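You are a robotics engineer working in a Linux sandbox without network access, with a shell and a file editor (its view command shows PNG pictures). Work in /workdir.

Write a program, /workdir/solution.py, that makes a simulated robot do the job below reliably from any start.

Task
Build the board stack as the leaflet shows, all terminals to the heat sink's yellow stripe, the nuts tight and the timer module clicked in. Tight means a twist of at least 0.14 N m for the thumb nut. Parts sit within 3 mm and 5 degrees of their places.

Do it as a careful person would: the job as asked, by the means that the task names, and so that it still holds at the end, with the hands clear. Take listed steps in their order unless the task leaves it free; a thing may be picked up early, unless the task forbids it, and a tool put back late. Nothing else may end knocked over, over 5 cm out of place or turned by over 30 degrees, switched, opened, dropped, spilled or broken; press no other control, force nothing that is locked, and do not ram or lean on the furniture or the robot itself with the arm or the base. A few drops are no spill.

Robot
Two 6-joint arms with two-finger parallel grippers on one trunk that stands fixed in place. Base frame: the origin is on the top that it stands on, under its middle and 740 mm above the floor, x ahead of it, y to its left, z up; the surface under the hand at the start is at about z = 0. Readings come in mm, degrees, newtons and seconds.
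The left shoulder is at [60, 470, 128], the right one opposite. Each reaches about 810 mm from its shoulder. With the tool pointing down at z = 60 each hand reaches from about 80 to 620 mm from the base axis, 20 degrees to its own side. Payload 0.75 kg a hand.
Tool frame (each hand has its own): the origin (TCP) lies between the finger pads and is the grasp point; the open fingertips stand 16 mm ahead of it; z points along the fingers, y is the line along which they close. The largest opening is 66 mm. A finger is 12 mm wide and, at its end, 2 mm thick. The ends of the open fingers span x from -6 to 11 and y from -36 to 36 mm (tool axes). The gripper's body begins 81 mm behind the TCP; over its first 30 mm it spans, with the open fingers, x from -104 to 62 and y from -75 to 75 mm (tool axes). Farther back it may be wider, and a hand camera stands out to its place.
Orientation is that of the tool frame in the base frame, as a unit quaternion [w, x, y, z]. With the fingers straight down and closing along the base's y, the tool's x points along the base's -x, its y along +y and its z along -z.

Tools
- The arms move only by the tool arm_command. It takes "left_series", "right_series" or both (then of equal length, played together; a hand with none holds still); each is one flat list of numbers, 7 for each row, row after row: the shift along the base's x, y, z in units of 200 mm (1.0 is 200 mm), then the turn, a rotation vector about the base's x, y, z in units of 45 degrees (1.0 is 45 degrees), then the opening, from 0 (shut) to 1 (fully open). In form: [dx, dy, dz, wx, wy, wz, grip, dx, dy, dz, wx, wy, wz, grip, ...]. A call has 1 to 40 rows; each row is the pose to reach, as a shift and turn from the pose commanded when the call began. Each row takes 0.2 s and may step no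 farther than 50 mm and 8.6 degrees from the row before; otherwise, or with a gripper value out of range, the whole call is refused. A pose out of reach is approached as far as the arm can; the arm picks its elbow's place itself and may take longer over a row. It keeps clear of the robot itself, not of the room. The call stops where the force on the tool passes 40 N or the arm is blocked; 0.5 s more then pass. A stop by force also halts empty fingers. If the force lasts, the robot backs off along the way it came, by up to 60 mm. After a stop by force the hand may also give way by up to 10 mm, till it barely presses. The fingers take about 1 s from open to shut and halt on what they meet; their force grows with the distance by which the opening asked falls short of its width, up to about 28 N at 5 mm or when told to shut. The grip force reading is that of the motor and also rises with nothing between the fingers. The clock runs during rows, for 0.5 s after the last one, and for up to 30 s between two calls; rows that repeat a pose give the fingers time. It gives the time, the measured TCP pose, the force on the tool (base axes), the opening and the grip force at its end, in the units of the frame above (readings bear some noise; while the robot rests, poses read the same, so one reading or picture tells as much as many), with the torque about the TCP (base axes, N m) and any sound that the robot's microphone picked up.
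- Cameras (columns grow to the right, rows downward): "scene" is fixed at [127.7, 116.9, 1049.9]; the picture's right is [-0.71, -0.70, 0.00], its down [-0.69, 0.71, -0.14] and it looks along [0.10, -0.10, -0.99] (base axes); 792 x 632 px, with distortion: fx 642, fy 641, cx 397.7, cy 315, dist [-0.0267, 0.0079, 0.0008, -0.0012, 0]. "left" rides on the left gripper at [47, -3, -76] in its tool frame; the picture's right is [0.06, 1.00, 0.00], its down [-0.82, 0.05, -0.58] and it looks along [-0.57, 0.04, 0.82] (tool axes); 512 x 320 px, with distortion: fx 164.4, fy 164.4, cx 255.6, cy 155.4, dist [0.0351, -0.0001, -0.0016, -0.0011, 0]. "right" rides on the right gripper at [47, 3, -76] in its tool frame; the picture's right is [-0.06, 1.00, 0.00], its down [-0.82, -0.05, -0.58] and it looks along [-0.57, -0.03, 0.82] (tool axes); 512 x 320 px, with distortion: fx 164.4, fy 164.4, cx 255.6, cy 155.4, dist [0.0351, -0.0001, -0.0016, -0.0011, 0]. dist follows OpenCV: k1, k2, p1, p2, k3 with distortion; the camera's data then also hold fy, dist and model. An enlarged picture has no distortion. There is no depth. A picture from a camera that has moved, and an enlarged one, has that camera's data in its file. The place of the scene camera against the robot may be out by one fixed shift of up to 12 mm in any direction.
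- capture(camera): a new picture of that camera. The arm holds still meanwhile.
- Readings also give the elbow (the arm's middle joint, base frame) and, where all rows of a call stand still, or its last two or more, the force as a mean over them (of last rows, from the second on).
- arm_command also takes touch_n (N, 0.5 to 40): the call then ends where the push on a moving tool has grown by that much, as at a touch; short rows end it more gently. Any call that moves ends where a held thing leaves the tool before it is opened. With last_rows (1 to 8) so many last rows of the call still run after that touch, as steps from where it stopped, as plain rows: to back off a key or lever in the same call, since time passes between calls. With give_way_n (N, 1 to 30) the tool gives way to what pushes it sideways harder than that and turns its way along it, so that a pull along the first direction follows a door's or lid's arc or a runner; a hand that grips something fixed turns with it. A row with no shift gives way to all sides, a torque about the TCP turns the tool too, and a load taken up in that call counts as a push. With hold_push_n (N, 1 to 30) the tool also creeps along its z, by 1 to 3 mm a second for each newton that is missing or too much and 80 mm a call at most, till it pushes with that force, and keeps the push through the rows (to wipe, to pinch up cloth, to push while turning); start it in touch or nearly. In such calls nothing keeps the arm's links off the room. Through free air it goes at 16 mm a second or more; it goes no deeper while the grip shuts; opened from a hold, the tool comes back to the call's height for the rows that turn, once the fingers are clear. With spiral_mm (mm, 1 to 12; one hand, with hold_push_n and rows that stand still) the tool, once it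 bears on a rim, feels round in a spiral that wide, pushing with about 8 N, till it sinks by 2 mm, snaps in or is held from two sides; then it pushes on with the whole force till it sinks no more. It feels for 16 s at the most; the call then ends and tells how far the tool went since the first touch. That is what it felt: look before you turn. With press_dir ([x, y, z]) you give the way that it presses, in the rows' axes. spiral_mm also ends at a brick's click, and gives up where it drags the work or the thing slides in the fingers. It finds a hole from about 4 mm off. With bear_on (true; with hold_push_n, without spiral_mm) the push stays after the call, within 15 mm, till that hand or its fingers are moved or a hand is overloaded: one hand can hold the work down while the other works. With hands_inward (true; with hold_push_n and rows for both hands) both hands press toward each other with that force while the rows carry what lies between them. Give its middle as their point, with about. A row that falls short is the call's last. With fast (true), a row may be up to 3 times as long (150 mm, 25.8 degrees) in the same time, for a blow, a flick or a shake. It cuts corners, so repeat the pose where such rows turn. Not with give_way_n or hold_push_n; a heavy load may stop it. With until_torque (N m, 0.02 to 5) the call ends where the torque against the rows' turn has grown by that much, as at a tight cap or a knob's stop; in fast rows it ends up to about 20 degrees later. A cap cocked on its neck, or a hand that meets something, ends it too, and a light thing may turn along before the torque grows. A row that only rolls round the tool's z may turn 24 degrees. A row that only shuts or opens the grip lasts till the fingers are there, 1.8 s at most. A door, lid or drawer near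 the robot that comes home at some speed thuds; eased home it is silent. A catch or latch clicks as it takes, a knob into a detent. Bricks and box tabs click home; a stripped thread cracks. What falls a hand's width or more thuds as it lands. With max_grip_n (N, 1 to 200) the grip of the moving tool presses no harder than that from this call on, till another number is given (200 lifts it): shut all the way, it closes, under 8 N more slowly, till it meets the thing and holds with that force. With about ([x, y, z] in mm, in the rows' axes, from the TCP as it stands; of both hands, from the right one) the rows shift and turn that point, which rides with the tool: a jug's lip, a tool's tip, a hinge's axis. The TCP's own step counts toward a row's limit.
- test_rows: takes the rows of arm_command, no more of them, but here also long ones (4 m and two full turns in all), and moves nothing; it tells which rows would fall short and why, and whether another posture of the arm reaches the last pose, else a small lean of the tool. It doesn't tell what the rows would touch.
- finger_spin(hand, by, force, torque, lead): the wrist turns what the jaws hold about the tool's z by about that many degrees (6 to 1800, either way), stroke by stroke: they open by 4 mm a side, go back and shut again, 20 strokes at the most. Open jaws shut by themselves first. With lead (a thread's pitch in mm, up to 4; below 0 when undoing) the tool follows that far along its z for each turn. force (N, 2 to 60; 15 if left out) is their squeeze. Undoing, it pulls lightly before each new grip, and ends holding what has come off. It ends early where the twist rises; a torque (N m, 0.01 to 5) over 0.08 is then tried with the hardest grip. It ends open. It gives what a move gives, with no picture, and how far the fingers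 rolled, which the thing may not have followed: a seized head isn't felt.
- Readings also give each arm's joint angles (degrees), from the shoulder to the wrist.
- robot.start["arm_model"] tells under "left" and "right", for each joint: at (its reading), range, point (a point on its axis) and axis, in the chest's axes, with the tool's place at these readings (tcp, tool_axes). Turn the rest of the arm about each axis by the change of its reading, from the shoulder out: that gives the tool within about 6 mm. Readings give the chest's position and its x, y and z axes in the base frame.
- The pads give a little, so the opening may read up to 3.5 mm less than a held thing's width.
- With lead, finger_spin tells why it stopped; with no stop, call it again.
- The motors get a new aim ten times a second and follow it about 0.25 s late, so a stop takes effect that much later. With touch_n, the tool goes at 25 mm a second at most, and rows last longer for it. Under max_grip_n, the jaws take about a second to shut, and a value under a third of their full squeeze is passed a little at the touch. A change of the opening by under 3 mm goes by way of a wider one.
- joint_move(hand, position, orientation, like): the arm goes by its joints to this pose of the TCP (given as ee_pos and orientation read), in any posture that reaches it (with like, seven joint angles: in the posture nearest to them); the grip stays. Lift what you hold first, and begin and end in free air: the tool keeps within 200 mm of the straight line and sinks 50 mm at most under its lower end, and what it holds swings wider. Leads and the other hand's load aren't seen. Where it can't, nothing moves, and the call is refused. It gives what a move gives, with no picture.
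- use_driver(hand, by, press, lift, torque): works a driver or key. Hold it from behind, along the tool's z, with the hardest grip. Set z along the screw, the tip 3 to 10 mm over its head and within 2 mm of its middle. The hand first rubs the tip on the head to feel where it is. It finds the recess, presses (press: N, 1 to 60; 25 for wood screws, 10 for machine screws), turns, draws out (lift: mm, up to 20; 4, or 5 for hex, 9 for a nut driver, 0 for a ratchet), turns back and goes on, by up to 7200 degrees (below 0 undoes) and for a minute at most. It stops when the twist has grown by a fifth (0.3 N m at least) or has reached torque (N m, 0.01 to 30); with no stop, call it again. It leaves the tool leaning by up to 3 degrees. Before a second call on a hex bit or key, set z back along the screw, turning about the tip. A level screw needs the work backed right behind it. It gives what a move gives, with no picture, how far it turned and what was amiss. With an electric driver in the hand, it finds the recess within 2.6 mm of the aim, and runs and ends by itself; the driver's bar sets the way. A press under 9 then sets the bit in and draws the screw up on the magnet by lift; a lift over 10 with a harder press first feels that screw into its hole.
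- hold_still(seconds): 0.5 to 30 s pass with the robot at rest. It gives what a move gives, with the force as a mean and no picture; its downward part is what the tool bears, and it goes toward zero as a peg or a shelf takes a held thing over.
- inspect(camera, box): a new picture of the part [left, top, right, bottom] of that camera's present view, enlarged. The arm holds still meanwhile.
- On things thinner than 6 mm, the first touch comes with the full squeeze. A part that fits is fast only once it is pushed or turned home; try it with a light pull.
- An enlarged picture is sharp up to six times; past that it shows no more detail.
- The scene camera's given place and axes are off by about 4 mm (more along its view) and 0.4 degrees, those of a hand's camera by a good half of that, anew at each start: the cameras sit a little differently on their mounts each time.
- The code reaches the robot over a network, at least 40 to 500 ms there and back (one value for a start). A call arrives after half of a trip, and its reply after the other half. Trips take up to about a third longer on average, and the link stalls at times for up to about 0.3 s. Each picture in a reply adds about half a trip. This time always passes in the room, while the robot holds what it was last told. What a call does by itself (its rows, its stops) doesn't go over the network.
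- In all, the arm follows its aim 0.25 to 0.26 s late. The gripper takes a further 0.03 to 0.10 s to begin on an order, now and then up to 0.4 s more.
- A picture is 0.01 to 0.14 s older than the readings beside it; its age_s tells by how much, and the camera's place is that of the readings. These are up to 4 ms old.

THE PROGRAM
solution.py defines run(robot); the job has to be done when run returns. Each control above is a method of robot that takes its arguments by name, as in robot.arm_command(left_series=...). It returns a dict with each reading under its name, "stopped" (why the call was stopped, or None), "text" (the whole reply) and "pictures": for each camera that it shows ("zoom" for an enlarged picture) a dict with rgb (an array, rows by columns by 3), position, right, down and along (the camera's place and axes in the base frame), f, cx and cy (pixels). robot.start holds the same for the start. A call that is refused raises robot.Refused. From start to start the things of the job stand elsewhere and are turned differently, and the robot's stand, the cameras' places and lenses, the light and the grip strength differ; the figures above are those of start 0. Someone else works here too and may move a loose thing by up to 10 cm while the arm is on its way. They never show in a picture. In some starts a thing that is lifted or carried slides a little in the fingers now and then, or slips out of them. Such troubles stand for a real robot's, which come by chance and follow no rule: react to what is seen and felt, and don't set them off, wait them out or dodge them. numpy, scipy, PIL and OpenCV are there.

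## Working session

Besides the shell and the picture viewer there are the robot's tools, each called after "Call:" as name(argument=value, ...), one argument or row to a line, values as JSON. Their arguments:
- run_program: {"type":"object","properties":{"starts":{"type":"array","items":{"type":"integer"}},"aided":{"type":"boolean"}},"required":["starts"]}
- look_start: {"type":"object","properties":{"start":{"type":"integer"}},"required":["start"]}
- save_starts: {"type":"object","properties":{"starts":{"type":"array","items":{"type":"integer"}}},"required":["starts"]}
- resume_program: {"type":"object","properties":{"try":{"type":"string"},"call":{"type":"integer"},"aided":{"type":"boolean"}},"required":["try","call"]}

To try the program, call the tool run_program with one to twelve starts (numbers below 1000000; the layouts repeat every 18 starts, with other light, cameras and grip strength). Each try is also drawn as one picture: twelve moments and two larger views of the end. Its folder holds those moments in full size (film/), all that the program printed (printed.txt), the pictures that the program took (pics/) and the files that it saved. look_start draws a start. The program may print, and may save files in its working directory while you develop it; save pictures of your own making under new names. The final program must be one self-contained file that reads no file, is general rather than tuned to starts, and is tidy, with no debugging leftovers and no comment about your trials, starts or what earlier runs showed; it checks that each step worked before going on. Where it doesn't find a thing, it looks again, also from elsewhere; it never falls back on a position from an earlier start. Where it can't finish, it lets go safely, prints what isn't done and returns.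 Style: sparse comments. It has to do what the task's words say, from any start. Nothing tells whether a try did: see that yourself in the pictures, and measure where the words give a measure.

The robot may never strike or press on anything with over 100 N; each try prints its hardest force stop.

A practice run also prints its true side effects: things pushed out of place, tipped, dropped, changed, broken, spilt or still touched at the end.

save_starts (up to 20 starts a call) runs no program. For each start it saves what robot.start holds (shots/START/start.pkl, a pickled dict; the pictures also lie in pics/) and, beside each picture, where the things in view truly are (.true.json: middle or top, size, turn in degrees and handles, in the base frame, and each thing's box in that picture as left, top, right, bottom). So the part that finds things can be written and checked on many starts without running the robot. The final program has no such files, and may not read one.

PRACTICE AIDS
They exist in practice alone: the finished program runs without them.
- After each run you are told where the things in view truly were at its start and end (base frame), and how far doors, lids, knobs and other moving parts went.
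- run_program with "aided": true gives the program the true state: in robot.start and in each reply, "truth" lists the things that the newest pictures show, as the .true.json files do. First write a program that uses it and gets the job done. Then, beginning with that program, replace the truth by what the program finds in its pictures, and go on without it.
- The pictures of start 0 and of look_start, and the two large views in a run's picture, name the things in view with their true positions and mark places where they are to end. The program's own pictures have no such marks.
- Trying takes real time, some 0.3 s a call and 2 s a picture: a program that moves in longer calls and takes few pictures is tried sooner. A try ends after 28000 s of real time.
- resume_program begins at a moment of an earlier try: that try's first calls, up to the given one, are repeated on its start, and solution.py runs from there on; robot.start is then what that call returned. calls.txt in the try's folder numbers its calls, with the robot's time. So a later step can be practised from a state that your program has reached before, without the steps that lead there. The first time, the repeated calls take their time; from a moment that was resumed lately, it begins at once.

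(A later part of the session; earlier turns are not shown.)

```bash
cd /workdir && cat src/60_job.py
```

```text
# ---------------------------------------------------------------- the job

class Job:
    def __init__(self, robot):
        self.robot = robot
        self.arms = [Arm(robot, hand) for hand in HANDS]
        self.world = self.planner = self.busy = self.focus = self.searching = self.last_try = self.overview = None
        self.clicked = False

    # ------------------------------------------------------------ getting about

    def move(self, arm, goal, opening=None):
        """Goes to goal round all known things, slowly where they are near, and sets the fingers' opening."""
        opening = arm.opening if opening is None else opening
        arm.bend()
        if opening < arm.opening - 3:
            arm.grip(opening)
        qs, rooms = self.world.route(arm, goal)
        steps = [offset(arm.chain.tool(a), arm.chain.tool(b)) for a, b in zip(qs[1:], qs)]
        paces = np.clip(2.5 * np.minimum(rooms[1:], rooms[:-1]), 12, 32 if arm.held else 60)
        s = np.cumsum([0] + [max(norm(x[:3]), 260 * norm(x[3:]), 0.01) / pace for x, pace in zip(steps, paces)])
        at = s[-1] * (1 - np.cos(np.linspace(0, np.pi, min(int(s[-1]) + 4, 36))[1:])) / 2
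        arm.keep_free(arm.play(arm.leading(np.array([np.interp(at, s, q) for q in qs.T]).T), fast=True))
        arm.arrive(goal)
        if opening > arm.opening:
            arm.grip(opening)

    def park(self, arm):
        R = turn(EZ, -12 * SIDE[arm.hand])
        self.move(arm, pose(arm.chain.shoulder * (1, 1, 0) + R @ (250, 0, 210), R @ DOWN))

    def clear_away(self):
        if self.busy:
            self.park(self.busy)
        self.busy = None

    def travel(self, arm, goal, opening=None):
        """Moves the arm to goal, with the other one out of its way."""
        if self.busy is not arm:
            self.clear_away()
        self.busy = arm
        self.move(arm, goal, opening)

    @staticmethod
    def raised(arm, by):
        return arm.within_reach(shifted(arm.T, by * EZ))

    @staticmethod
    def aimed(arm, eye, target, yaw, share=1.0):
        """The tool's pose with the camera at eye, leant by a share of the way towards the target."""
        R = turn(EZ, yaw) @ DOWN
        R = rot(share * rotvec(swing(R @ unit((-0.17, 0, 1)), unit(target - eye)))) @ R
        return pose(eye - R @ arm.mount[:3, 3], R)

    # ------------------------------------------------------------ looking

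    def scene_colours(self, reply=None):
        picture = straightened((reply or self.robot.capture(camera="scene"))["pictures"]["scene"])
        view = View(picture, camera_pose(picture))
        return Colours(view, table_colour([view]))

    def glimpses(self):
        """Views from all the cameras, with the hands moved from place to place."""
        for x, y in ((280, 280), (200, 120), (300, 150)):
            for arm in self.arms:
                arm.glide(arm.within_reach(pose((x, SIDE[arm.hand] * y, 260), DOWN)), 30)
                yield Colours(arm.look(TABLE), arm.table)
            yield self.scene_colours()

    def prepare(self):
        pictures = {hand: straightened(self.robot.start["pictures"][hand]) for hand in HANDS}
        seen, first = [self.scene_colours(self.robot.start)], [arm.q for arm in self.arms]
        for arm in self.arms:
            view = View(pictures[arm.hand], arm.T @ arm.mount, arm.blockers())
            arm.table = table_colour([view])
            seen.append(Colours(view, arm.table))
        sink = next((T for T in map(find_sink, itertools.chain(seen, self.glimpses())) if T is not None), None)
        if sink is None:
            raise Lost("the heat sink was not found")
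        self.world = World(sink, [arm.chain.shoulder for arm in self.arms])
        self.world.leaflet = pose(sink[:3, 3] + 120 * EX, turn(EY, LEAFLET_LEAN))
        self.planner = Planner(self.world, self.arms)
        self.busy, self.focus = self.arms[1], sink[:3, 3]
        for arm in self.arms:
            if not arm.find_fingers():
                self.park(arm)
                arm.find_fingers()
            self.persist(self.calibrate, arm)
        self.world.base = pose(np.mean([arm.model.x[6:9] for arm in self.arms], 0))
        self.clear_away()
        seen = [self.scene_view()]
        for arm, q in zip(self.arms, first):
            T = arm.model.tool(q)
            view = View(pictures[arm.hand], T @ arm.mount, [(fingers_shape(FULL_OPENING), T, 1)])
            seen.append(Colours(view, arm.table))
        self.world.leaflet = find_leaflet(seen, sink)

    def scene_view(self):
        """The scene camera's view, lined up with the heat sink."""
        colours, world = self.scene_colours(), self.world
        view = colours.view
        fit = Fit([view], SINK, world.sink, (8, 8, 8, 0.3, 0.3, 0.3), 4, view.slide(SINK, world.sink, 16))
        if fit.share > 0.5:
            view.T = shifted(view.T, world.sink[:3, 3] - fit.T[:3, 3])
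        return colours

    def survey(self):
        """Looks over the bench from above with the arms out of the way."""
        with contextlib.suppress(Trouble):
            self.clear_away()
        self.overview = self.scene_view()
        self.world.take_in(self.overview)

    def find_fallen(self, kind):
        """Looks at what has turned up since the last survey, from the focus on, till a part of this kind shows."""
        world, before = self.world, self.overview
        world.fallen = kind
        self.survey()
        for arm in self.arms if kind.is_board else ():
            self.look_round(arm, arm.T[:3, 3] * (1, 1, 0) + 80 * EX, 200)
        view, news = self.overview.view, filter(world.on_bench, self.overview.newcomers(before, kind))
        for p in sorted(news, key=lambda p: norm(p - self.focus))[:3]:
            p = view.at_height(view.project(p), world.landing(view, p)[2] + kind.foot + 2)
            for distance in (280, 360) if kind.is_board else (170, 220):
                with contextlib.suppress(Trouble):
                    arm, T = self.vantage(p, distance)
                    self.travel(arm, T, FULL_OPENING)
                    world.parts = [other for other in world.parts if other.kind is not kind or norm(other.p - p) > 18]
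                    world.parts.append(Part(kind, pose(p)))
                    self.examine(arm, world.parts[-1], 25)
                    self.last_try = None
                    return

    def look_round(self, arm, p, reach):
        """Looks at the table within reach of p; gives the view's colours and the parts that it shows."""
        fixed = [(shape, T, 0.5) for shape, T, _ in self.world.fixed()[:2]]
        ring = [p + turn(EZ, a) @ (reach, 0, 0) for a in range(0, 360, 30)]
        colours = Colours(arm.look(ring, fixed), arm.table)
        shown = self.world.take_in(colours)
        self.world.forget_boards(colours.view, shown)
        return colours, shown

    def vantage(self, p, distance):
        """The arm and its tool's pose for a look down on the table at p."""
        best = 25, None, None
        slants = (0, -0.45, 0.45)
        for x, y, yaw, arm in itertools.product(slants, slants, range(0, 360, 60), self.arms):
            T = self.aimed(arm, p + distance * unit((x, y, 1)), p, yaw)
            cost = arm.strain(T) + 6 * (x * x + y * y) + (arm is not self.busy) + 0.3 * arm.roll_to(T)
            if cost < best[0]:
                best = min(best, (cost + self.world.crowding(T, FULL_OPENING), arm, T), key=lambda option: option[0])
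        if best[1] is None:
            raise Trouble("the place is out of sight")
        return best[1:]

    def search(self):
        """Looks over the bench from above, then patch by patch from near the focus on. After each look,
        gives the doubt that a part may have by now to be worth a try."""
        world, last = self.world, self.focus
        for shift, doubt in ((0, 15), (PATCH / 2, 35)):
            self.survey()
            yield doubt
            patches = self.focus + grid_points(*[np.arange(-7, 8) * PATCH + shift] * 2)
            patches = patches[np.any([world.open_table(patches + d) for d in around((0, 0, 0), (60, 60, 0))], 0)]
            while len(patches):
                nearest = np.argmin(norm(patches - self.focus, axis=1) + 0.5 * norm(patches - last, axis=1))
                last, patches = patches[nearest], np.delete(patches, nearest, 0)
                with contextlib.suppress(Trouble):
                    arm, T = self.vantage(last, 380)
                    self.travel(arm, T, FULL_OPENING)
                    self.look_round(arm, last, 0.73 * PATCH)
                yield doubt

    def examine(self, arm, part, reach):
        """Fits the part's pose; where it has gone, gives the part of its kind that turned up nearby."""
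        world, kind, before = self.world, part.kind, part.T if part.fitted else None
        colours, shown = self.look_round(arm, part.p, kind.radius + reach)
        fit = again = None if before is None else refit(colours.view, kind, before, 3, 2 if kind.is_board else 0.4)
        if not fit or fit.share < (0.7 if kind.is_board and abs(fit.T[2, 2]) < 0.7 else 0.9):
            other = fit_part(colours, kind, part.T)
            fit = other if not fit or other and other.score > 1.3 * fit.score else fit
        world.parts = [p for p in world.parts if p is not part]
        needed = 0.55 + 0.07 * kind.is_round if part in shown or fit is again else 0.68 + 0.1 * kind.is_round
        if fit and fit.share > needed and not world.mounted(fit.T):
            part.T, part.fitted = right_way_up(colours.view, kind, fit).T, True
            world.parts = [part] + [p for p in world.parts if p.fitted or not part.covers(p)]
            return colours
        world.mistakes.append((kind, part.p))
        if part not in shown:
            self.move(arm, self.raised(arm, max(part.p[2] + 150 - arm.T[2, 3], 0)), FULL_OPENING)
            self.look_round(arm, part.p, 130)
        raise Mistake(f"the {kind.name} was not where it was expected")

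    def sight_sink(self, arm, doubt):
        """Looks at the heat sink, which may seem doubt mm off, and learns from it where the hand is."""
        world = self.world
        arm.wait(0.5)
        view = arm.look(apply(world.sink, np.vstack([around((0, 0, 0), (100 + doubt, 55 + doubt, 0)),
                                                     around((0, 0, STUD_TOP), (66 + doubt, 25 + doubt, 0))])),
                        [(world.stack, world.sink, 1.5)])
        fit = fit_sink(view, world.sink, doubt)
        if fit.share > 0.7 and fit.count > 60:
            arm.model.learn(arm.q, fit, world.sink)
            return True
        return False

    def calibrate(self, arm):
        side, centre, sightings = SIDE[arm.hand], self.world.sink[:3, 3], 0
        for eye, roll in 3 * (((-40, 90, 300), 0), ((-50, 30, 250), -100), ((-20, 60, 270), 70), ((-60, 270, 330), 0)):
            yaw = side * roll + heading(centre - arm.chain.shoulder) * (roll != 0)
            eye = centre + np.multiply(eye, (1, side, 1))
            self.travel(arm, arm.within_reach(self.aimed(arm, eye, centre, yaw, 0.7)))
            sightings += self.sight_sink(arm, (50, 24, 14, 12)[sightings])
            if sightings == 4:
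                return
        raise Trouble("the heat sink was not made out from the hand")

    # ------------------------------------------------------------ picking up

    def choose(self, kind, goal):
        """The loose part of this kind that is handiest for the goal."""
        def cost(part):
            far = [[max(norm((p - arm.chain.shoulder)[:2]) - 470, 0) / 45 for p in (part.p, goal[:3, 3])]
                   for arm in self.arms]
            lying, in_the_way = part.T[2, 2] < 0.8, part.fitted and self.world.headroom(part.p[None]) > 0
            return self.world.doubt(part) + min(np.square(far).sum(1).min(), 14) + 6 * lying - 20 * in_the_way

        for doubt in itertools.chain([15], self.searching):
            if any(p.kind is kind and self.world.doubt(p) < doubt for p in self.world.parts):
                break
        parts = [p for p in self.world.parts if p.kind is kind]
        if not parts:
            raise Lost(f"no {kind.name} was found")
        return min(parts, key=cost)

    def plan(self, part, goal, colours=None):
        def clutter(tool, gap):
            apart = [norm(offset(tool, bad) / (30, 30, 30, 0.5, 0.5, 0.5)) for bad in part.bad_holds]
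            cost = 14 * np.exp(-np.square(apart)).sum() + self.world.overhang(tool)
            if not colours:
                return cost
            X = apply(tool, FINGERTIP + grid_points((-6, 0, 6), np.outer((-1, 1), (gap / 2 - 2, gap / 2 + 3))))
            return cost + np.nansum(colours.share(colours.dark, X) * np.clip((17 - X[:, 2]) / 8, 0, 1)) / 3

        move = self.planner.best(part, goal, clutter)
        if move.cost > 90 and (part.fitted or not move.arm):
            raise Trouble(f"the {part.kind.name} cannot be reached")
        return move

    def pick_up(self, part, goal):
        """Takes the part with a hold that suits its goal, or else a stop on the way there."""
        kind, move = part.kind, self.plan(part, goal)
        for _ in range(3):
            arm = move.arm
            back = (75 if kind.is_board else 55) * unit(EZ - move.pick[:3, 2])
            self.travel(arm, self.world.hover(arm, shifted(move.pick, back)), FULL_OPENING)
            colours = self.examine(arm, part, 38)
            move = self.plan(part, goal, colours)
            if move.arm is arm:
                break
        opening, T = min(move.width + kind.room, FULL_OPENING), part.T
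        arm, way = move.arm, unit(EZ - move.pick[2, 1] * move.pick[:3, 1])
        part.bad_holds.append(move.pick)
        self.travel(arm, shifted(move.pick, 27 * way), opening)
        arm.settle(shifted(move.pick, 25 * way))
        self.examine(arm, part, 12)
        if norm(part.p - T[:3, 3]) > 8 or abs(part.T[:3, 2] @ T[:3, 2]) < 0.97:
            raise Mistake(f"the {kind.name} has moved")
        pick = shifted(move.pick, part.p - T[:3, 3]) if kind.is_round else part.T @ inv(T) @ move.pick
        arm.descend(shifted(pick, way))
        for higher in (0, 1, 2.5):
            if arm.reach(shifted(pick, higher * way), (2.2, 2.2, 2.5)) > 2:
                raise Trouble(f"the fingers did not get round the {kind.name}")
            arm.grip(0)
            if arm.gap < move.width + 2.5:
                break
            arm.grip(opening)
        if not -4.5 < arm.gap - move.width < 2.5:
            raise Trouble(f"the fingers missed the {kind.name}")
        part.bad_holds.pop()
        self.world.parts.remove(part)
        part.grip = apply(inv(part.T) @ pick, PADS) if kind.is_board else kind.grip
        part.home, part.T, part.width = part.T, inv(arm.T) @ part.T, min(move.width, *kind.widths)
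        part.T[1, 3] -= apply(part.T, part.grip)[1]
        arm.held = part
        overlap = 8 - arm.zone_gap(apply(part.home, kind.hull)).min()
        if overlap > 0:
            arm.glide(shifted(arm.T, 1.3 * overlap * unit((arm.T[:3, 3] - arm.chain.shoulder) * (1, 1, 0)) + 5 * EZ), 8)
< truncated lines 290-297 >
..., (SINK, self.world.sink, 0.5)]
        pivot, fit = arm.T @ pose(apply(part.T, part.grip)), refit(view, kind, arm.T @ part.T, 3)
        for doubt, swings in ((3, (-5, 5, -11, 11)), (8, (0, -10, 10, -20, 20, -30, 30)), (3, (0, -5, 5))):
            fits = [refit(view, kind, pivot @ pose(R=turn(EY, a)) @ inv(pivot) @ fit.T, doubt, 5) for a in swings]
            best = max(fit, *fits, key=lambda f: f.score * (1.15 if f is fit else 1))
            if best is fit and fit.share > 0.8:
                break
            fit = best
        if fit.share < 0.55 or right_way_up(view, kind, fit) is not fit:
            raise Trouble(f"the {kind.name} does not sit right in the fingers")
        part.T = inv(arm.T) @ fit.T

    def let_go(self, arm, room, height):
        arm.held = None
        if arm.gap > 2:  # fingers shut on nothing would sweep things aside as they open
            arm.grip(min(arm.gap + room, FULL_OPENING))
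        clear = arm.within_reach(shifted(arm.T, (height - arm.T[2, 3]) * EZ))
        if not arm.glide(clear, 20):
            arm.arrive(clear)
        if arm.T[2, 3] < height - 9:
            arm.glide(clear)

    @staticmethod
    def lay_flat(arm, board):
        """Tips a board that stands on an edge onto its back: it slides down a finger, or swings between the pads."""
        pads, pinched = arm.T @ pose(PADS), arm.gap < 30
        edge = min(apply(board.T, board.kind.hull), key=lambda p: p[2])
        fall, rise, path = rotvec(swing(board.T[:3, 2], EZ)), rotvec(swing(pads[:3, 2], -EZ)), []
        for k in np.linspace(0, 1, 21)[1:]:
            x, y, z = edge + rot(k * fall) @ (pads[:3, 3] - edge)
            path.append(pose((x, y, max(z, 28 if pinched else 12)), rot(k * k * rise) @ pads[:3, :3]) @ pose(-PADS))
        if pinched:
            arm.play([arm.q] * 6, np.linspace(arm.gap + 4, FULL_OPENING, 6))
        arm.play([arm.model.angles(T) for T in path])
        board.T = pose(edge, rot(fall)) @ shifted(board.T, -edge)

    def set_down(self, arm, rest):
        """Lays the held part down in the given pose, to take it anew."""
        part = arm.held
        self.travel(arm, arm.within_reach(shifted(rest, 30 * EZ) @ inv(part.T)))
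        with contextlib.suppress(Trouble):
            self.check_hold(arm)
        arm.line_up(shifted(rest, 12 * EZ) @ inv(part.T), 2)
        arm.glide(shifted(rest, -EZ) @ inv(part.T), 4)
        part.T, arm.held = arm.T @ part.T, None
        if part.kind.is_board and 0 < rest[2, 2] < 0.9:
            self.lay_flat(arm, part)
        self.let_go(arm, 14, arm.T[2, 3] + 35)
        self.world.parts.append(part)

    # ------------------------------------------------------------ building

    def pinpoint(self, arm, kind, goal):
        """The goal, corrected by a close look at the socket or at a stud."""
        arm.wait(0.5)
        if kind is TIMER:
            board = goal @ inv(TIMER_SEAT)
            fit = refit(arm.look(apply(board, BLUE.hull * 1.05), [(SINK, self.world.sink, 0)]), BLUE, board, 2)
            return fit.T @ TIMER_SEAT if fit.share > 0.6 else goal
        tips = apply(self.world.sink, [(x, y, STUD_TOP) for x, y in STUDS])
        tips = tips[norm((tips - goal[:3, 3])[:, :2], axis=1) < kind.radius]
        view = arm.look(np.vstack([around(tip, 10) for tip in tips]))
        starts, reach = ([centred(view, PAD, tips[0], 4)], 0.8) if kind is NUT else (tips, 3)
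        shifts = [shift for shift in [centred(view, STUD_TIP, p, reach) for p in starts] - tips if shift.any()]
        return shifted(goal, np.median(shifts, 0)) if shifts else goal

    def approaches(self, arm, tool, goal, entry):
        """Try after try, brings the held part to rest just over its way in, entry mm over its goal,
        and gives the tool's pose with the part at the goal."""
        part, kind = arm.held, arm.held.kind
        over = arm.within_reach(shifted(tool, (entry + (42 if kind is NUT else 32)) * EZ))
        self.travel(arm, over)
        for attempt, aside in enumerate((0, 0, EX, -EX, EY, -EY)):
            self.check_hold(arm)
            place = self.pinpoint(arm, kind, goal) if attempt or kind in (NUT, TIMER) else goal
            if kind.is_round:
                R = tool[:3, :3] @ part.T[:3, :3]
                place = pose(place[:3, 3], swing(R[:, 2] * np.sign(R[2, 2]), EZ) @ R)
            end = shifted(place, aside) @ inv(part.T)
            planned, needed = (self.planner.awkwardness(arm, T, entry + 8, arm.gap + 12) for T in (tool, end))
            if kind is NUT:
                askew = needed == np.inf or abs(part.p[0] - 3) > 3.2 or angle(part.T[:3, 2], -EZ) > 6
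            else:
                askew = needed > planned + 10 and angle(end[:3, 2], tool[:3, 2]) > 5
            if askew:
                raise Trouble(f"the {kind.name} sits askew in the fingers")
            arm.line_up(shifted(end, (entry + 9) * EZ), 0.9 if kind is SPACER else 0.65)
            yield end
            arm.glide(over)
        raise Trouble(f"the {kind.name} would not go on")

    def stack_up(self, arm, tool, goal):
        part = arm.held
        entry = STUD_TOP + part.kind.foot - goal[2, 3]
        for end in self.approaches(arm, tool, goal, entry):
            arm.glide(shifted(end, (entry - 7) * EZ), 4)
            if arm.T[2, 3] < end[2, 3] + entry - 3.5:
                arm.glide(shifted(end, EZ), 10, touch_n=12)
            for _ in range(2):
                if arm.T[2, 3] > end[2, 3] + 6:
                    arm.seek(6, 2.5)
            if arm.T[2, 3] < end[2, 3] + 6:
                if part.kind.is_board:
                    return
                self.check_hold(arm)
                if norm(offset(arm.T @ part.T, goal)[:3] * (1, 1, 0.2)) < 3.5:
                    return

    def nut_seating(self, arm, stud):
        """How far the held nut has come down on the stud, and how far it is off its axis."""
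        try:
            self.check_hold(arm)
        except Trouble:
            return 0, np.inf
        arm.wait(0.5)
        p = apply(arm.T, arm.held.p)
        depth = STUD_TOP + NUT.foot - p[2]
        if depth < -4:
            raise Trouble("something is on the stud")
        return depth, norm(p[:2] - stud[:2])

    def start_nut(self, arm, tool, goal):
        """Sets the nut on its stud's chamfer and turns it, bearing on it, so that the thread takes it."""
        q, entry = arm.model.angles(tool), STUD_TOP + NUT.foot - goal[2, 3]
        q[5] = arm.chain.limits[5, 0] + np.radians(38)
        tool = arm.model.tool(q)
        tool = shifted(tool, goal[:3, 3] - apply(tool, arm.held.p + 3 * EX))
        for attempt, end in enumerate(self.approaches(arm, tool, goal, entry)):
            stud = apply(end, arm.held.p)
            arm.glide(shifted(end, (entry - 3.5) * EZ), 4)
            depth, aside = self.nut_seating(arm, stud)
            seated = depth > (0.35 if aside < 2 else 0.75) and aside < 4.5
            turned = 300 if seated or attempt > 1 else 0
            if turned:
                arm.spin(turned)
                depth, aside = self.nut_seating(arm, stud)
                if depth > 0.75 and aside < 4.5 or seated and aside < 2.5:
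                    return
            # Turn back before lifting: a nut that the thread has caught would take the heat sink along.
            arm.relax()
            arm.spin(-turned - 30)
            arm.glide(self.raised(arm, 12), 6)

    def tighten(self, goal):
        """Runs a started nut down and twists it tight."""
        def cost(wrench):
            poses = [shifted(wrench.at(a), rise * EZ) for a in range(-50, 51, 20) for rise in (0, 27)]
            return (wrench.arm is not self.busy) + max(wrench.arm.strain(T) + self.world.crowding(T, 30) for T in poses)

        wrench = min((Wrench(arm, goal, flip) for arm in self.arms for flip in (0, 180)), key=cost)
        arm, over = wrench.arm, shifted(wrench.at(Wrench.REACH), 27 * EZ)
        self.travel(arm, over, 34)
        arm.wait(0.5)
        nut = self.confirm(arm, NUT, goal, (6, 0))
        wrench.axis[:2, 3] = nut[:2, 3]
        wrench.engage()
        wrench.run_down(min(nut[2, 3] - goal[2, 3], 6) / PITCH)
        tight = wrench.make_tight()
        self.let_go(arm, 8, over[2, 3])
        if self.confirm(arm, NUT, goal, (0, 3))[2, 3] > goal[2, 3] + 2.5 or not tight:
            raise Trouble("the thumb nut is not tight")

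    def plug_in(self, arm, tool, goal):
        for end in self.approaches(arm, tool, goal, 6):
            arm.sounds.clear()
            arm.glide(shifted(end, EZ), 3)
            arm.seek(20, 3)
            self.clicked = "snap" in str(arm.sounds) or "click" in str(arm.sounds)
            if self.clicked:
                return
            self.check_hold(arm)
            if norm(offset(arm.T @ arm.held.T, goal)[:3]) < 4.8:
                return

    def press_home(self, goal):
        """Presses on the timer with shut fingers, unless it has clicked already."""
        if self.clicked:
            return
        tools = [goal @ pose(TIMER.top * EZ, turn(EZ, yaw) @ DOWN) @ pose(-FINGERTIP) for yaw in range(0, 360, 45)]
        arm, tool = min(itertools.product(self.arms, tools), key=lambda pair: self.planner.awkwardness(*pair, 25, 40))
        self.travel(arm, shifted(tool, 25 * EZ), 8)
        arm.line_up(shifted(tool, 15 * EZ), 1.5)
        arm.sounds.clear()
        arm.glide(tool, 4)
        arm.bear_down(28, 15)
        self.clicked = "snap" in str(arm.sounds) or "click" in str(arm.sounds)
        arm.glide(shifted(tool, 25 * EZ))
        arm.grip(40)
        if self.confirm(arm, TIMER, goal)[2, 3] > goal[2, 3] + 1 and not self.clicked:
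            raise Trouble("the timer module has not clicked in")

    def confirm(self, arm, kind, goal, rises=(0,)):
        """The pose of the part at its goal, or risen from it by so much."""
        blockers = [(SINK, self.world.sink, 0), (self.world.stack, self.world.sink, -0.5)]
        view = arm.look(apply(goal, kind.hull * (1 + 12 / kind.radius)), blockers)
        fit = max((refit(view, kind, shifted(goal, rise * EZ), 2) for rise in rises), key=lambda f: f.share)
        if len(rises) > 1:
            fit = Fit([view], kind.shape, fit.T, (12, 12, 12, 2, 2, 4), 0.7)
        x, y, z = fit.T[:3, 3] - goal[:3, 3]
        seen = fit.share > (0.78 if kind is NUT else 0.66) and fit.count > 24
        near = np.hypot(x, y) < 4.5 and -5 < z < max(rises) + 4
        if not (seen and near and Colours(view, arm.table).matches(kind, fit.T)):
            raise Trouble(f"the {kind.name} is not in its place")
        return fit.T

    def in_place(self, kind, goal):
        """Looks whether the last try left the part at its goal, from where the hand is and from elsewhere."""
        arm, put, self.last_try = self.last_try.arm, self.last_try.put, None
        poses = [arm.within_reach(pose((*put[:2, 3], STUD_TOP + height), turn(EZ, roll) @ put[:3, :3]))
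                 for height, roll in ((50, 0), (80, 70), (80, -70))]
        for T in [None] * int(norm((arm.T - poses[0])[:3, 3]) < 35) + [T for T in poses if arm.strain(T) < np.inf]:
            with contextlib.suppress(Trouble):
                if T is not None:
                    self.travel(arm, T, FULL_OPENING)
                self.confirm(arm, kind, goal, {NUT: (6,), TIMER: (0, 3)}.get(kind, (0,)))
                return True
        return False

    def fetch(self, kind, goal):
        """Gets a loose part of this kind to the goal."""
        if self.last_try and self.in_place(kind, goal):
            return
        part = self.choose(kind, goal)
        if kind.is_board and part.fitted and norm(apply(part.T - goal, kind.hull), axis=1).max() < 4.5:
            return
        part.tries += 1
        for _ in range(4):
            move = self.pick_up(part, goal)
            if not move.stopover:
                break
            self.set_down(move.arm, at_rest(kind, move.put @ part.T))
        else:
            raise Trouble(f"the {kind.name} cannot be brought to its place")
        self.last_try = move
        {NUT: self.start_nut, TIMER: self.plug_in}.get(kind, self.stack_up)(move.arm, move.put, goal)
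        self.let_go(move.arm, 12, max(STUD_TOP, move.arm.T[2, 3]) + 34)
        if not self.in_place(kind, goal):
            raise Slip(kind)

    def recover(self, trouble):
        """Frees the hand and lifts it; after a slip, looks where the part has gone."""
        arm = self.busy
        if arm is None or isinstance(trouble, Mistake):
            return
        arm.wait(1)
        height = max(arm.T[2, 3] + max(10, self.world.headroom(around(arm.T[:3, 3], 25))), 70)
        if arm.held:
            arm.glide(shifted(arm.T, (height - arm.T[2, 3]) * EZ))
            self.set_down(arm, self.planner.refuge(arm))
        elif arm.T[2, 3] < 170:
            self.let_go(arm, 12, height)
        if isinstance(trouble, Slip):
            self.focus, self.searching = arm.T[:3, 3] * (1, 1, 0), self.search()
            self.find_fallen(trouble.kind)

    def persist(self, step, *arguments):
        """Does the step, and again after a trouble, a few times."""
        troubles, last = 0, None
        while True:
            try:
                if last:
                    self.recover(last)
                return step(*arguments)
            except (Trouble, self.robot.Refused) as trouble:
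                troubles, last = troubles + (0.25 if isinstance(trouble, Mistake) else 1), trouble
                if troubles > 5:
                    raise

    def install(self, kind, at):
        goal, self.searching = self.world.sink @ pose(at), self.search()
        self.survey()
        self.persist(self.fetch, kind, goal)
        self.world.add_to_stack(kind, at)
        if kind in (NUT, TIMER):
            self.persist(self.tighten if kind is NUT else self.press_home, goal)
        else:
            self.sight_sink(self.busy, 4)

    def withdraw(self, finished):
        """Lays down what is held and takes the hands away."""
        for _ in range(3):
                if not finished:
                    self.recover(None)
                return self.clear_away()


def steps():
    """The leaflet's steps: each part's kind and its place on the heat sink."""
    z = STANDOFF_TOP
    for board, small in ((TAN, SPACER), (GREEN, SPACER), (BLUE, NUT)):
        z += PCB
        yield board, (0, 0, z)
        for x, y in STUDS:
            yield small, (x, y, z + small.foot)
        z += SPACER_LENGTH * (small is SPACER)
    yield TIMER, (0, SOCKET_Y, z + TIMER_SEAT[2, 3])


def run(robot):
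    job, todo = Job(robot), list(steps())
    try:
        job.prepare()
        while todo:
            job.install(*todo[0])
            del todo[0]
    except Exception as reason:
        print(f"Stopped, as {reason}. Not done: {', '.join(kind.name for kind, _ in todo)}.")
    job.withdraw(not todo)
```

View /workdir/runs/042_start135/film.png

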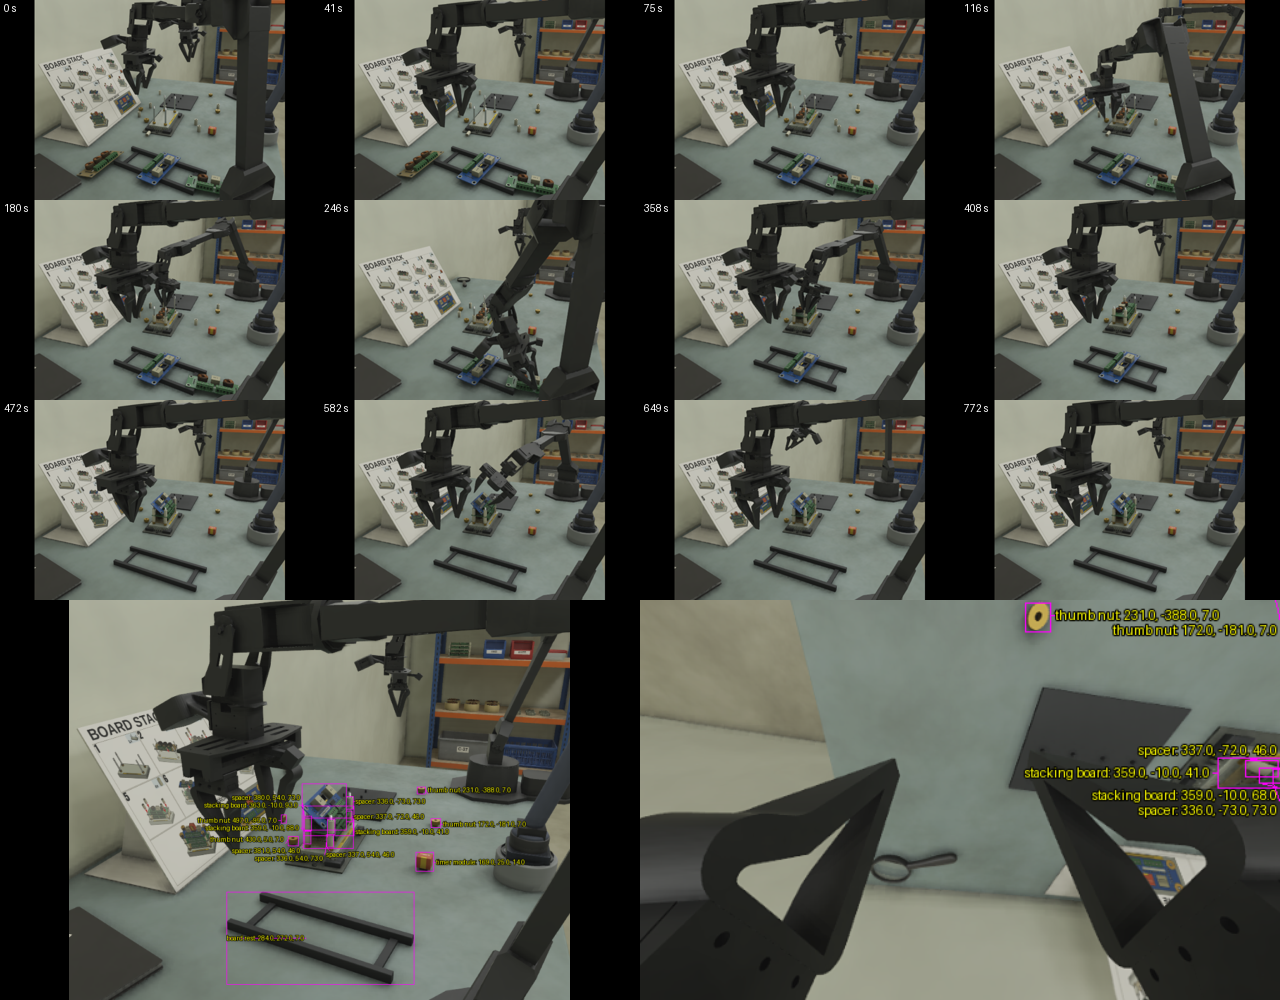

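View /workdir/runs/042_start136/film.png

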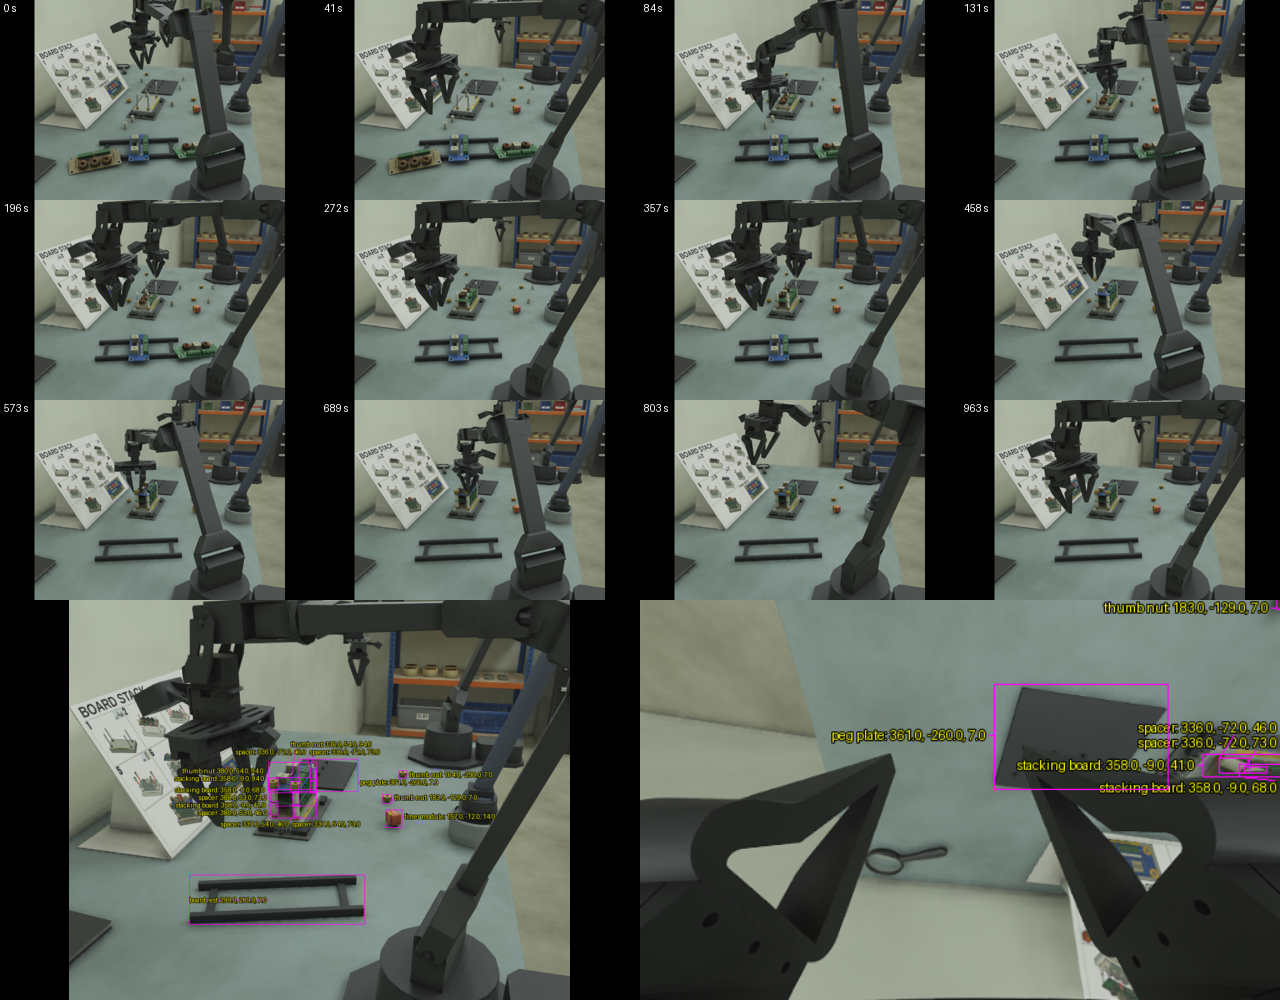

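```bash
cd /workdir && cat src/50_world.py
```

```text
# ---------------------------------------------------------------- the workplace

class World:
    """What is known of the table: the fixed things, the stack so far and the loose parts."""

    def __init__(self, sink, shoulders):
        self.sink, self.stack, self.leaflet = sink, Shape(), None
        self.stands, self.base = stands_shape(shoulders), pose()
        self.parts, self.mistakes, self.loose_boards, self.fallen = [], [], [TAN, GREEN, BLUE], None
        self.bare = np.zeros(len(TABLE), bool)

    def fixed(self):
        """Shapes with their poses and the distance to keep from them."""
        return [(SINK, self.sink, 2), (self.stack, self.sink, 2), (LEAFLET, self.leaflet, 14),
                (self.stands, self.base, 12), (WALL, self.sink, 25)]

    def add_to_stack(self, kind, at):
        self.stack.include(kind.shape, at)
        if kind.is_board:
            self.loose_boards.remove(kind)
            self.parts = [p for p in self.parts if p.kind is not kind]

    def possible(self, view, X):
        """Whether something seen at these points can be a loose part."""
        hidden = [shape.hides(apply(inv(T), X), apply(inv(T), view.T[:3, 3]), 0) for shape, T, _ in self.fixed()]
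        return self.open_table(X) & ~np.any(hidden, 0)

    def on_bench(self, X):
        return (np.abs(apply(inv(self.sink), X)[..., :2]) + 25 < BENCH_HALF).all(-1)

    def open_table(self, X):
        back, aside, _ = apply(inv(self.leaflet), X).T
        return self.on_bench(X) & ((back < -12) | (np.abs(aside) > 212 + back / 5))

    def take_in(self, colours):
        """Brings the loose parts up to date with a view; gives those that it shows."""
        view, shown = colours.view, []
        bare = colours.share(colours.bare, TABLE)
        self.bare = np.where(np.isnan(bare), self.bare, bare == 1)
        self.parts = [p for p in self.parts if p.fitted or not (p.kind.is_board and colours.bare_under(p))]
        for new in colours.parts(self.loose_boards, self.fallen, lambda X: self.possible(view, X)):
            same = [p for p in self.parts if p.kind is new.kind and p not in shown]
            apart = [norm(view.at_height(view.project(new.p), p.p[2]) - p.p) for p in same]
            if same and min(apart) < (45 if new.kind.is_board else 18):
                old = same[np.argmin(apart)]
                if not old.fitted or min(apart) > (16 if new.kind.is_board else 6):
                    old.T, old.fitted = new.T, False
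                new = old
            elif not any(p.kind.radius > new.kind.radius and p.hides(new.p, view) for p in self.parts):
                self.parts.append(new)
            else:
                continue
            shown.append(new)
        self.parts = [p for p in self.parts if p.fitted or p in shown or not any(other.covers(p) for other in shown)]
        return shown

    def forget_boards(self, view, shown):
        """Drops the boards guessed at that the view would show whole, but does not."""
        self.parts = [p for p in self.parts if p.fitted or p in shown
                      or not (p.kind.is_board and view.shows(apply(p.T, p.kind.hull)).all())]

    def mounted(self, T):
        """Whether a part at T is one of the stack, or sits on a stud."""
        p = apply(inv(self.sink), T[:3, 3])
        return self.stack.depth(p[None])[0] < 2 or norm(STUDS - p[:2], axis=1).min() < 5

    def landing(self, view, p):
        """Where the view's line of sight to the table at p first comes down on something."""
        X = np.array([view.at_height(view.project(p), z) for z in range(120, 0, -3)])
        things = [(SINK, self.sink), (self.stack, self.sink)]
        things += [(part.kind.shape, part.T) for part in self.parts if part.kind.is_board]
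        touches = np.any([shape.depth(apply(inv(T), X)) < 1.5 for shape, T in things], 0)
        return X[touches.argmax()] if touches.any() else p

    def doubt(self, part):
        wrong = sum(kind is part.kind and norm((p - part.p)[:2]) < 15 for kind, p in self.mistakes)
        return 6 * part.tries + (0 if part.fitted else 1 + 20 * wrong)

    def gaps(self, tool, balls, but=None):
        """How far the tool's balls are from each thing nearby, with the distance wanted."""
        balls = np.c_[apply(tool, balls[:, :3]), balls[:, 3]]
        near = [p for p in self.parts if p is not but
                and (norm(balls[:, :3] - p.p, axis=1) - balls[:, 3]).min() < p.kind.radius + 20]
        things = self.fixed() + [(p.kind.shape, p.T, 5) for p in near]
        gaps = [((shape.depth(apply(inv(T), balls[:, :3])) - balls[:, 3]).min(), wanted) for shape, T, wanted in things]
        bulky = balls[:, 3] > 12
        return np.array(gaps + [((balls[bulky, 2] - balls[bulky, 3]).min(), 22)])

    def crowding(self, T, gap, but=None):
        """A cost for the gripper being near other things."""
        have, wanted = self.gaps(T, gripper_balls(round(gap)), but).T
        return (6 * np.clip(1 - have / wanted, 0, 1) ** 2 + 6 * np.maximum(-have, 0)).sum()

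    def overhang(self, T):
        """A cost for the gripper's body being low over a place that is not known to be bare."""
        balls = gripper_balls(FULL_OPENING)
        X = apply(T, balls[:, :3])
        low = X[(balls[:, 3] > 12) & (X[:, 2] - balls[:, 3] < 34)]
        if not len(low):
            return 0
        return min((~self.bare[norm((TABLE - low.mean(0))[:, :2], axis=1) < 40]).sum() / 4, 7)

    def headroom(self, X):
        """How far these points must rise to clear the studs, if they are over the heat sink."""
        over = SINK.depth(apply(inv(self.sink), X * (1, 1, 0))) < 5
        return STUD_TOP + 20 - X[:, 2].min() if over.any() else 0

    def hover(self, arm, T):
        """The nearest pose at or over T that is in reach and has room for the open fingers."""
        def room(over):
            return min(self.gaps(over, gripper_balls(FULL_OPENING))[:, 0].min(), 12)

        best = max((arm.within_reach(shifted(T, rise * EZ)) for rise in range(0, 120, 10)), key=room)
        if room(best) < -4:
            raise Trouble("there is no room for the hand")
        return best

    def route(self, arm, goal):
        """Joint angles along an arc to goal that keeps clear of everything known, and the room at each."""
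        balls = gripper_balls(round(arm.gap))
        if arm.held:
            balls = np.vstack([balls, np.c_[apply(arm.held.T, arm.held.kind.hull), np.zeros(len(arm.held.kind.hull))]])

        def room(T):
            X = apply(T, balls[:, :3])
            to_stand = min(arm.zone_room(T), arm.zone_gap(X[2:]).min())
            return np.array([self.gaps(T, balls)[:, 0].min(), X[:, 2].min(), to_stand])

        start, q = arm.T, arm.model.angles(goal)
        distance = norm(goal[:3, 3] - start[:3, 3])
        length = max(distance, 230 * np.abs(q - arm.q).max())
        s = np.linspace(0, 1, int(length / 22) + 4)
        swung = np.array([arm.model.tool(arm.q + k * (q - arm.q)) for k in s])
        growth = distance * np.array([0.3, 1.0, 0.3])
        needed = np.minimum(room(start) + np.outer(s, growth), room(goal) + np.outer(1 - s, growth))
        needed = np.minimum(needed - 2, (22, 64, 30))
        line = start[:3, 3] + np.outer(s, goal[:3, 3] - start[:3, 3])
        inward = unit((arm.chain.shoulder - line) * (1, 1, 0))
        best = -np.inf, None, None
        least_rise = min(norm((goal - start)[:2, 3]) / 4, 35) * (line[:, 2].min() < 180)
        bulges = itertools.product(least_rise + np.array([0, 30, 70, 120]), (0, 40, 100, 180, -30, -70), (0, 50, 110))
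        for rise, pull, ahead in sorted(bulges, key=norm):
            X, pull = (line, pull) if pull >= 0 else (swung[:, :3, 3], pull + 30)
            X = X + (rise * EZ + pull * inward + ahead * EX) * np.sqrt(4 * s * (1 - s))[:, None]
            path = [pose(p, T[:3, :3]) for p, T in zip(X, swung)]
            qs = np.array([arm.model.angles(T) for T in path])
            if np.abs(np.diff(qs, axis=0)).max() > 0.8 or qs[1:, 2].min() < 0.3:
                continue
            if min(map(arm.chain.room, qs)) < min(3, arm.chain.room(arm.q), arm.chain.room(q)) - 0.5:
                continue
            rooms = np.array([room(T) for T in path])
            spare = (rooms - needed).min()
            if spare > best[0]:
                best = spare, qs, rooms[:, 0]
            if spare >= 0:
                break
        if best[0] < -14:
            raise Trouble("there is no free way for the arm")
        return best[1:]

    def free_spots(self, kind, yaws):
        """Spots on the table with room for such a part, and for each at which of the yaws there is."""
        half, reach = (38, 55) if kind.is_board else (0, kind.radius + 24)
        X = TABLE.reshape(-1, len(np.unique(TABLE[:, 0])), 3)
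        bare = cv2.medianBlur(self.bare.reshape(X.shape[:2]).astype(np.uint8), 3)
        clear = (cv2.distanceTransform(np.pad(bare, 1), cv2.DIST_L2, 3)[1:-1, 1:-1] * CELL > reach) & (X[..., 0] > 20)
        for shape, T in [f[:2] for f in self.fixed()] + [(p.kind.shape, p.T) for p in self.parts]:
            clear[clear] = shape.depth(apply(inv(T), X[clear])) > reach
        ends = np.round([turn(EZ, yaw)[1::-1, 0] * half / CELL for yaw in yaws]).astype(int)
        free = np.dstack([clear & np.roll(clear, end, (0, 1)) & np.roll(clear, -end, (0, 1)) for end in ends])[::4, ::4]
        return X[::4, ::4][free.any(2)], free[free.any(2)]


def grasp(kind, T, spin, lean):
    """The tool's pose on a part at T: spun about the part's axis, leaning about the line of closing."""
    R = T[:3, :3] @ turn(EZ, spin) @ turn(EY, lean) @ DOWN
    point = kind.grip * (1, 1, np.cos(np.radians(lean))) if kind is SPACER else kind.grip
    point = point + kind.is_board * 0.06 * abs(lean) * EZ
    tool = pose(apply(T, point) - R @ PADS, R)
    floor = apply(T, kind.hull)[:, 2].min() + 2
    return shifted(tool, EZ * max(floor - apply(tool, around(FINGERTIP, (5, 0, 0)))[:, 2].min(), 0))


def small_part_holds(part):
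    """Holds for a small part that lies badly, from above or by its ends: an extra cost, the tool's pose,
    the width, and the part's pose at its new place."""
    kind, rest = part.kind, shifted(part.T, -part.p)
    for spin, lean in itertools.product(kind.spins, range(45, 316, 15)):
        tool = grasp(kind, part.T, spin, lean)
        if tool[2, 2] < -0.85 and abs(tool[2, 1]) < 0.2:
            yield 40 + 30 * tool[2, 2], tool, kind.width(turn(EZ, spin)[:, 1]), rest
    if kind.is_round and abs(part.T[2, 2]) < 0.3:
        across = pose(part.p - 3 * EZ, turn(EZ, heading(part.T[:3, 2]) + 90))
        for spin, lean in itertools.product((0, 180), range(-30, 31, 10)):
            yield (lean / 16) ** 2, grasp(kind, across, spin, lean), kind.foot + kind.top, rest


def board_holds(part):
    """The same for a board: off its middle, by the edge that stands up or, upside down, by its sides."""
    fitting = SOCKET_TOP if part.kind is BLUE else 15.3
    for side, spin in itertools.product((-1, 1), (0, 180)):
        for extra, point, roll, leans, width, rest in (
                (0, (32 * side, -1.3, 10), 0, (0, 20, 35), 50.6, pose()),
                (0, (0, -20, 4.75), 90, (0, 25), 13.9, pose(14 * EY, turn(EX, -60))),
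                (0, (0, 16, (fitting - PCB) / 2), -90, (0, 25), fitting + PCB, pose(-14 * EY, turn(EX, 60))),
                (0, (50 * side, 0, 1), 180, (45, 35), 58, pose(-52 * side * EX, turn(EY, -75 * side))),
                (20, (15 * side, 0, 1), 180, (0, 25), 58, pose(R=turn(EX, 180)))):
            for rank, lean in enumerate(leans):
                hold = pose(point, turn(EX, roll) @ turn(EY, lean * side) @ turn(EZ, spin) @ DOWN) @ pose(-PADS)
                yield extra + 2 * rank, part.T @ hold, width, rest


def at_rest(kind, T):
    """The pose nearest to T in which a part rests on the table; a steep board only stands on its edge."""
    R = T[:3, :3]
    if kind.is_round and abs(R[2, 2]) < 0.7:
        R = swing(R[:, 2], unit(R[:, 2] * (1, 1, 0))) @ R
    elif not kind.is_board or abs(R[2, 2]) > 0.75:
        up = R[:, 2 if kind.is_board else np.abs(R[2]).argmax()]
        R = swing(up * np.sign(up[2]), EZ) @ R
    return pose((*T[:2, 3], -(kind.hull @ R[2]).min()), R)


def equivalent_poses(kind, T):
    """The poses that a part at T cannot be told from; a round part lying down gets a level y axis."""
    if kind.is_round and abs(T[2, 2]) < 0.8:
        y = unit(np.cross(EZ, T[:3, 2]))
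        T = pose(T[:3, 3], np.c_[np.cross(y, T[:3, 2]), y, T[:3, 2]])
    return [T, T @ pose(R=turn(EY, 180))] if kind is SPACER else [T]


class Move:
    """A way to carry a part: the arm and its tool's pose at either end."""

    def __init__(self, cost=np.inf, arm=None, pick=None, put=None, width=0, stopover=False):
        self.cost, self.arm, self.pick, self.put, self.width, self.stopover = cost, arm, pick, put, width, stopover

    def __lt__(self, other):
        return self.cost < other.cost


class Planner:
    def __init__(self, world, arms):
        self.world, self.arms = world, arms

    def awkwardness(self, arm, tool, rise, gap, but=None):
        """A cost for working with the tool at this pose, and so far above it."""
        high = shifted(tool, rise * EZ)
        cost = max(arm.strain(tool), arm.strain(high))
        if cost < np.inf:
            cost += self.world.crowding(tool, gap, but) + self.world.crowding(high, gap, but) / 2
        return cost

    def holds(self, arm, part, T, lean, rise):
        """For each spin with which the arm can hold the part at T and lift it by rise: cost, spin, tool pose."""
        kind, found = part.kind, []
        gap = min(kind.widths[1] + kind.room, FULL_OPENING)
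        for spin in kind.spins:
            tool = grasp(kind, T, spin, lean)
            if tool[2, 2] < -0.4 and abs(tool[2, 1]) < (0.2 if kind.is_round else 0.5):
                found.append((self.awkwardness(arm, tool, rise, gap, part), spin, tool))
        return [hold for hold in found if hold[0] < np.inf]

    def direct(self, part, T, goal, clutter=lambda tool, gap: 0):
        """The best way to bring the part from T to goal in one grasp."""
        kind, best = part.kind, Move()
        on_stack = goal[2, 3] > SINK_TOP
        rise = max(STUD_TOP + kind.foot - goal[2, 3], 6) + 8 if on_stack else 20
        tilts = [angle(P[:3, 2], EZ) for P in (T, goal)]
        middle = 45 * round(sum(min(t, 180 - t) if kind is SPACER else t for t in tilts) / 90)
        leans = [middle + d for d in ((0, 10, -10, 20, -20) if middle else (0, 10, 20, 30))]
        screwed = kind is NUT and on_stack
        if screwed:
            leans = [0]
        for lean, sign, arm in itertools.product(leans, (1, -1), self.arms):
            base = ((lean - middle) / 16) ** 2
            if kind is SPACER:  # seen end on, its tilt in the fingers cannot be measured
                base += (max(22 - angle(turn(EY, sign * lean) @ DOWN @ (arm.mount[:3, 3] - FINGERTIP), EZ), 0) / 6) ** 2
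            if base + 1 >= best.cost or (lean, sign) == (0, -1):
                continue
            picks = [hold for P in equivalent_poses(kind, T) for hold in self.holds(arm, part, P, sign * lean, 30)]
            puts = self.holds(arm, part, goal, sign * lean, rise) if picks else []
            rolls = [arm.chain.limits[5, 0] if screwed else arm.model.angles(tool)[5] for _, _, tool in puts]
            for first, spin, pick in picks:
                width, roll = kind.width(turn(EZ, spin)[:, 1]), arm.model.angles(pick)[5]
                first += base + clutter(pick, width + kind.room) + 0.4 * abs(roll - arm.q[5])
                for (second, end_spin, put), end_roll in zip(puts, rolls):
                    cost = first + second + 0.3 * abs(end_roll - roll)
                    if cost < best.cost and (kind.is_round or spin == end_spin):
                        best = Move(cost, arm, pick, put, width)
        return best

    def handy_places(self, kind, giver, taker, step=30):
        """Free places, turned by steps, where one arm can lay a part down and the other, or the same, can take it."""
        yaws = np.arange(0, 360, step)
        spots, free = self.world.free_spots(kind, yaws)
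        there, back = (norm((spots - arm.chain.shoulder)[:, :2], axis=1) for arm in (giver, taker))
        cost = (np.maximum(there - 480, 0) / 70) ** 2 + (np.maximum(np.abs(back - 410) - 50, 0) / 40) ** 2
        cost += (norm(spots - self.world.sink[:3, 3], axis=1) / 450) ** 6 - 2 * free.mean(1)
        for shape, T, _ in self.world.fixed():
            cost += (np.maximum(110 - shape.depth(apply(inv(T), spots + 20 * EZ)), 0) / 50) ** 2
        for _ in range(5 if kind.is_board else 3):
            if np.isfinite(cost).any():
                best = cost.argmin()
                cost[norm(spots - spots[best], axis=1) < 70] = np.inf
                yield from (pose(spots[best], turn(EZ, yaw)) for yaw in yaws[free[best]])

    def stopovers(self, part, goal):
        """Poses on the table that bring the part nearer to its goal, or more upright."""
        kind = part.kind
        if part.T[2, 2] < -0.7 and kind is not SPACER:
            R, step = turn(EY, 90), 30
        else:
            R, step = np.eye(3), 360 if kind.is_round else 45
        giver, taker = (min(self.arms, key=lambda arm: norm(arm.chain.shoulder - p)) for p in (part.p, goal[:3, 3]))
        return [at_rest(kind, place @ pose(R=R)) for place in self.handy_places(kind, giver, taker, step)]

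    def into_the_open(self, part, clutter):
        """The best way to take a part that lies badly, and set it down where it can be taken as usual."""
        kind, best = part.kind, Move()
        holds = list(board_holds(part) if kind.is_board else small_part_holds(part))
        for arm in self.arms:
            places = list(self.handy_places(kind, arm, arm))
            for extra, pick, width, rest in holds:
                gap = min(width + kind.room, FULL_OPENING)
                if pick[2, 2] > -0.5 or apply(pick, around(FINGERTIP, (5, gap / 2, 0)))[:, 2].min() < 0:
                    continue
                cost = 25 + extra + self.awkwardness(arm, pick, 30, gap, part) + clutter(pick, gap)
                for place in places if cost < best.cost else ():
                    put = at_rest(kind, place @ rest) @ inv(part.T) @ pick
                    onward = self.awkwardness(arm, put, 30, gap) + arm.model.angles(put)[5] ** 4 / 8
                    best = min(best, Move(cost + onward, arm, pick, put, width, True))
        return best

    def refuge(self, arm):
        """The handiest pose in which to lay the held part down again."""
        part = arm.held
        R = (arm.T @ part.T)[:3, :3]
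        tilted = pose(R=turn(EZ, -heading(R[:, 0])) @ R)
        rests = [at_rest(part.kind, place @ tilted) for place in self.handy_places(part.kind, arm, arm)]
        return min([part.home, *rests], key=lambda T: self.awkwardness(arm, T @ inv(part.T), 30, arm.gap + 14)
                   + 0.4 * arm.roll_to(T @ inv(part.T)) + 3 * (T is part.home))

    def best(self, part, goal, clutter):
        if part.kind.is_board and part.T[2, 2] < 0.25:
            return self.into_the_open(part, clutter)
        best = self.direct(part, part.T, goal, clutter)
        for stop in self.stopovers(part, goal) if best.cost > 16 else ():
            move = self.direct(part, part.T, stop, clutter)
            if move.cost + 10 < best.cost:
                onward = goal if stop[2, 2] > 0.7 else pose((*stop[:2, 3], part.kind.foot))
                move.cost += 10 + self.direct(part, stop, onward).cost
                move.stopover = True
                best = min(best, move)
        return min(best, self.into_the_open(part, clutter)) if best.cost > 25 else best
```

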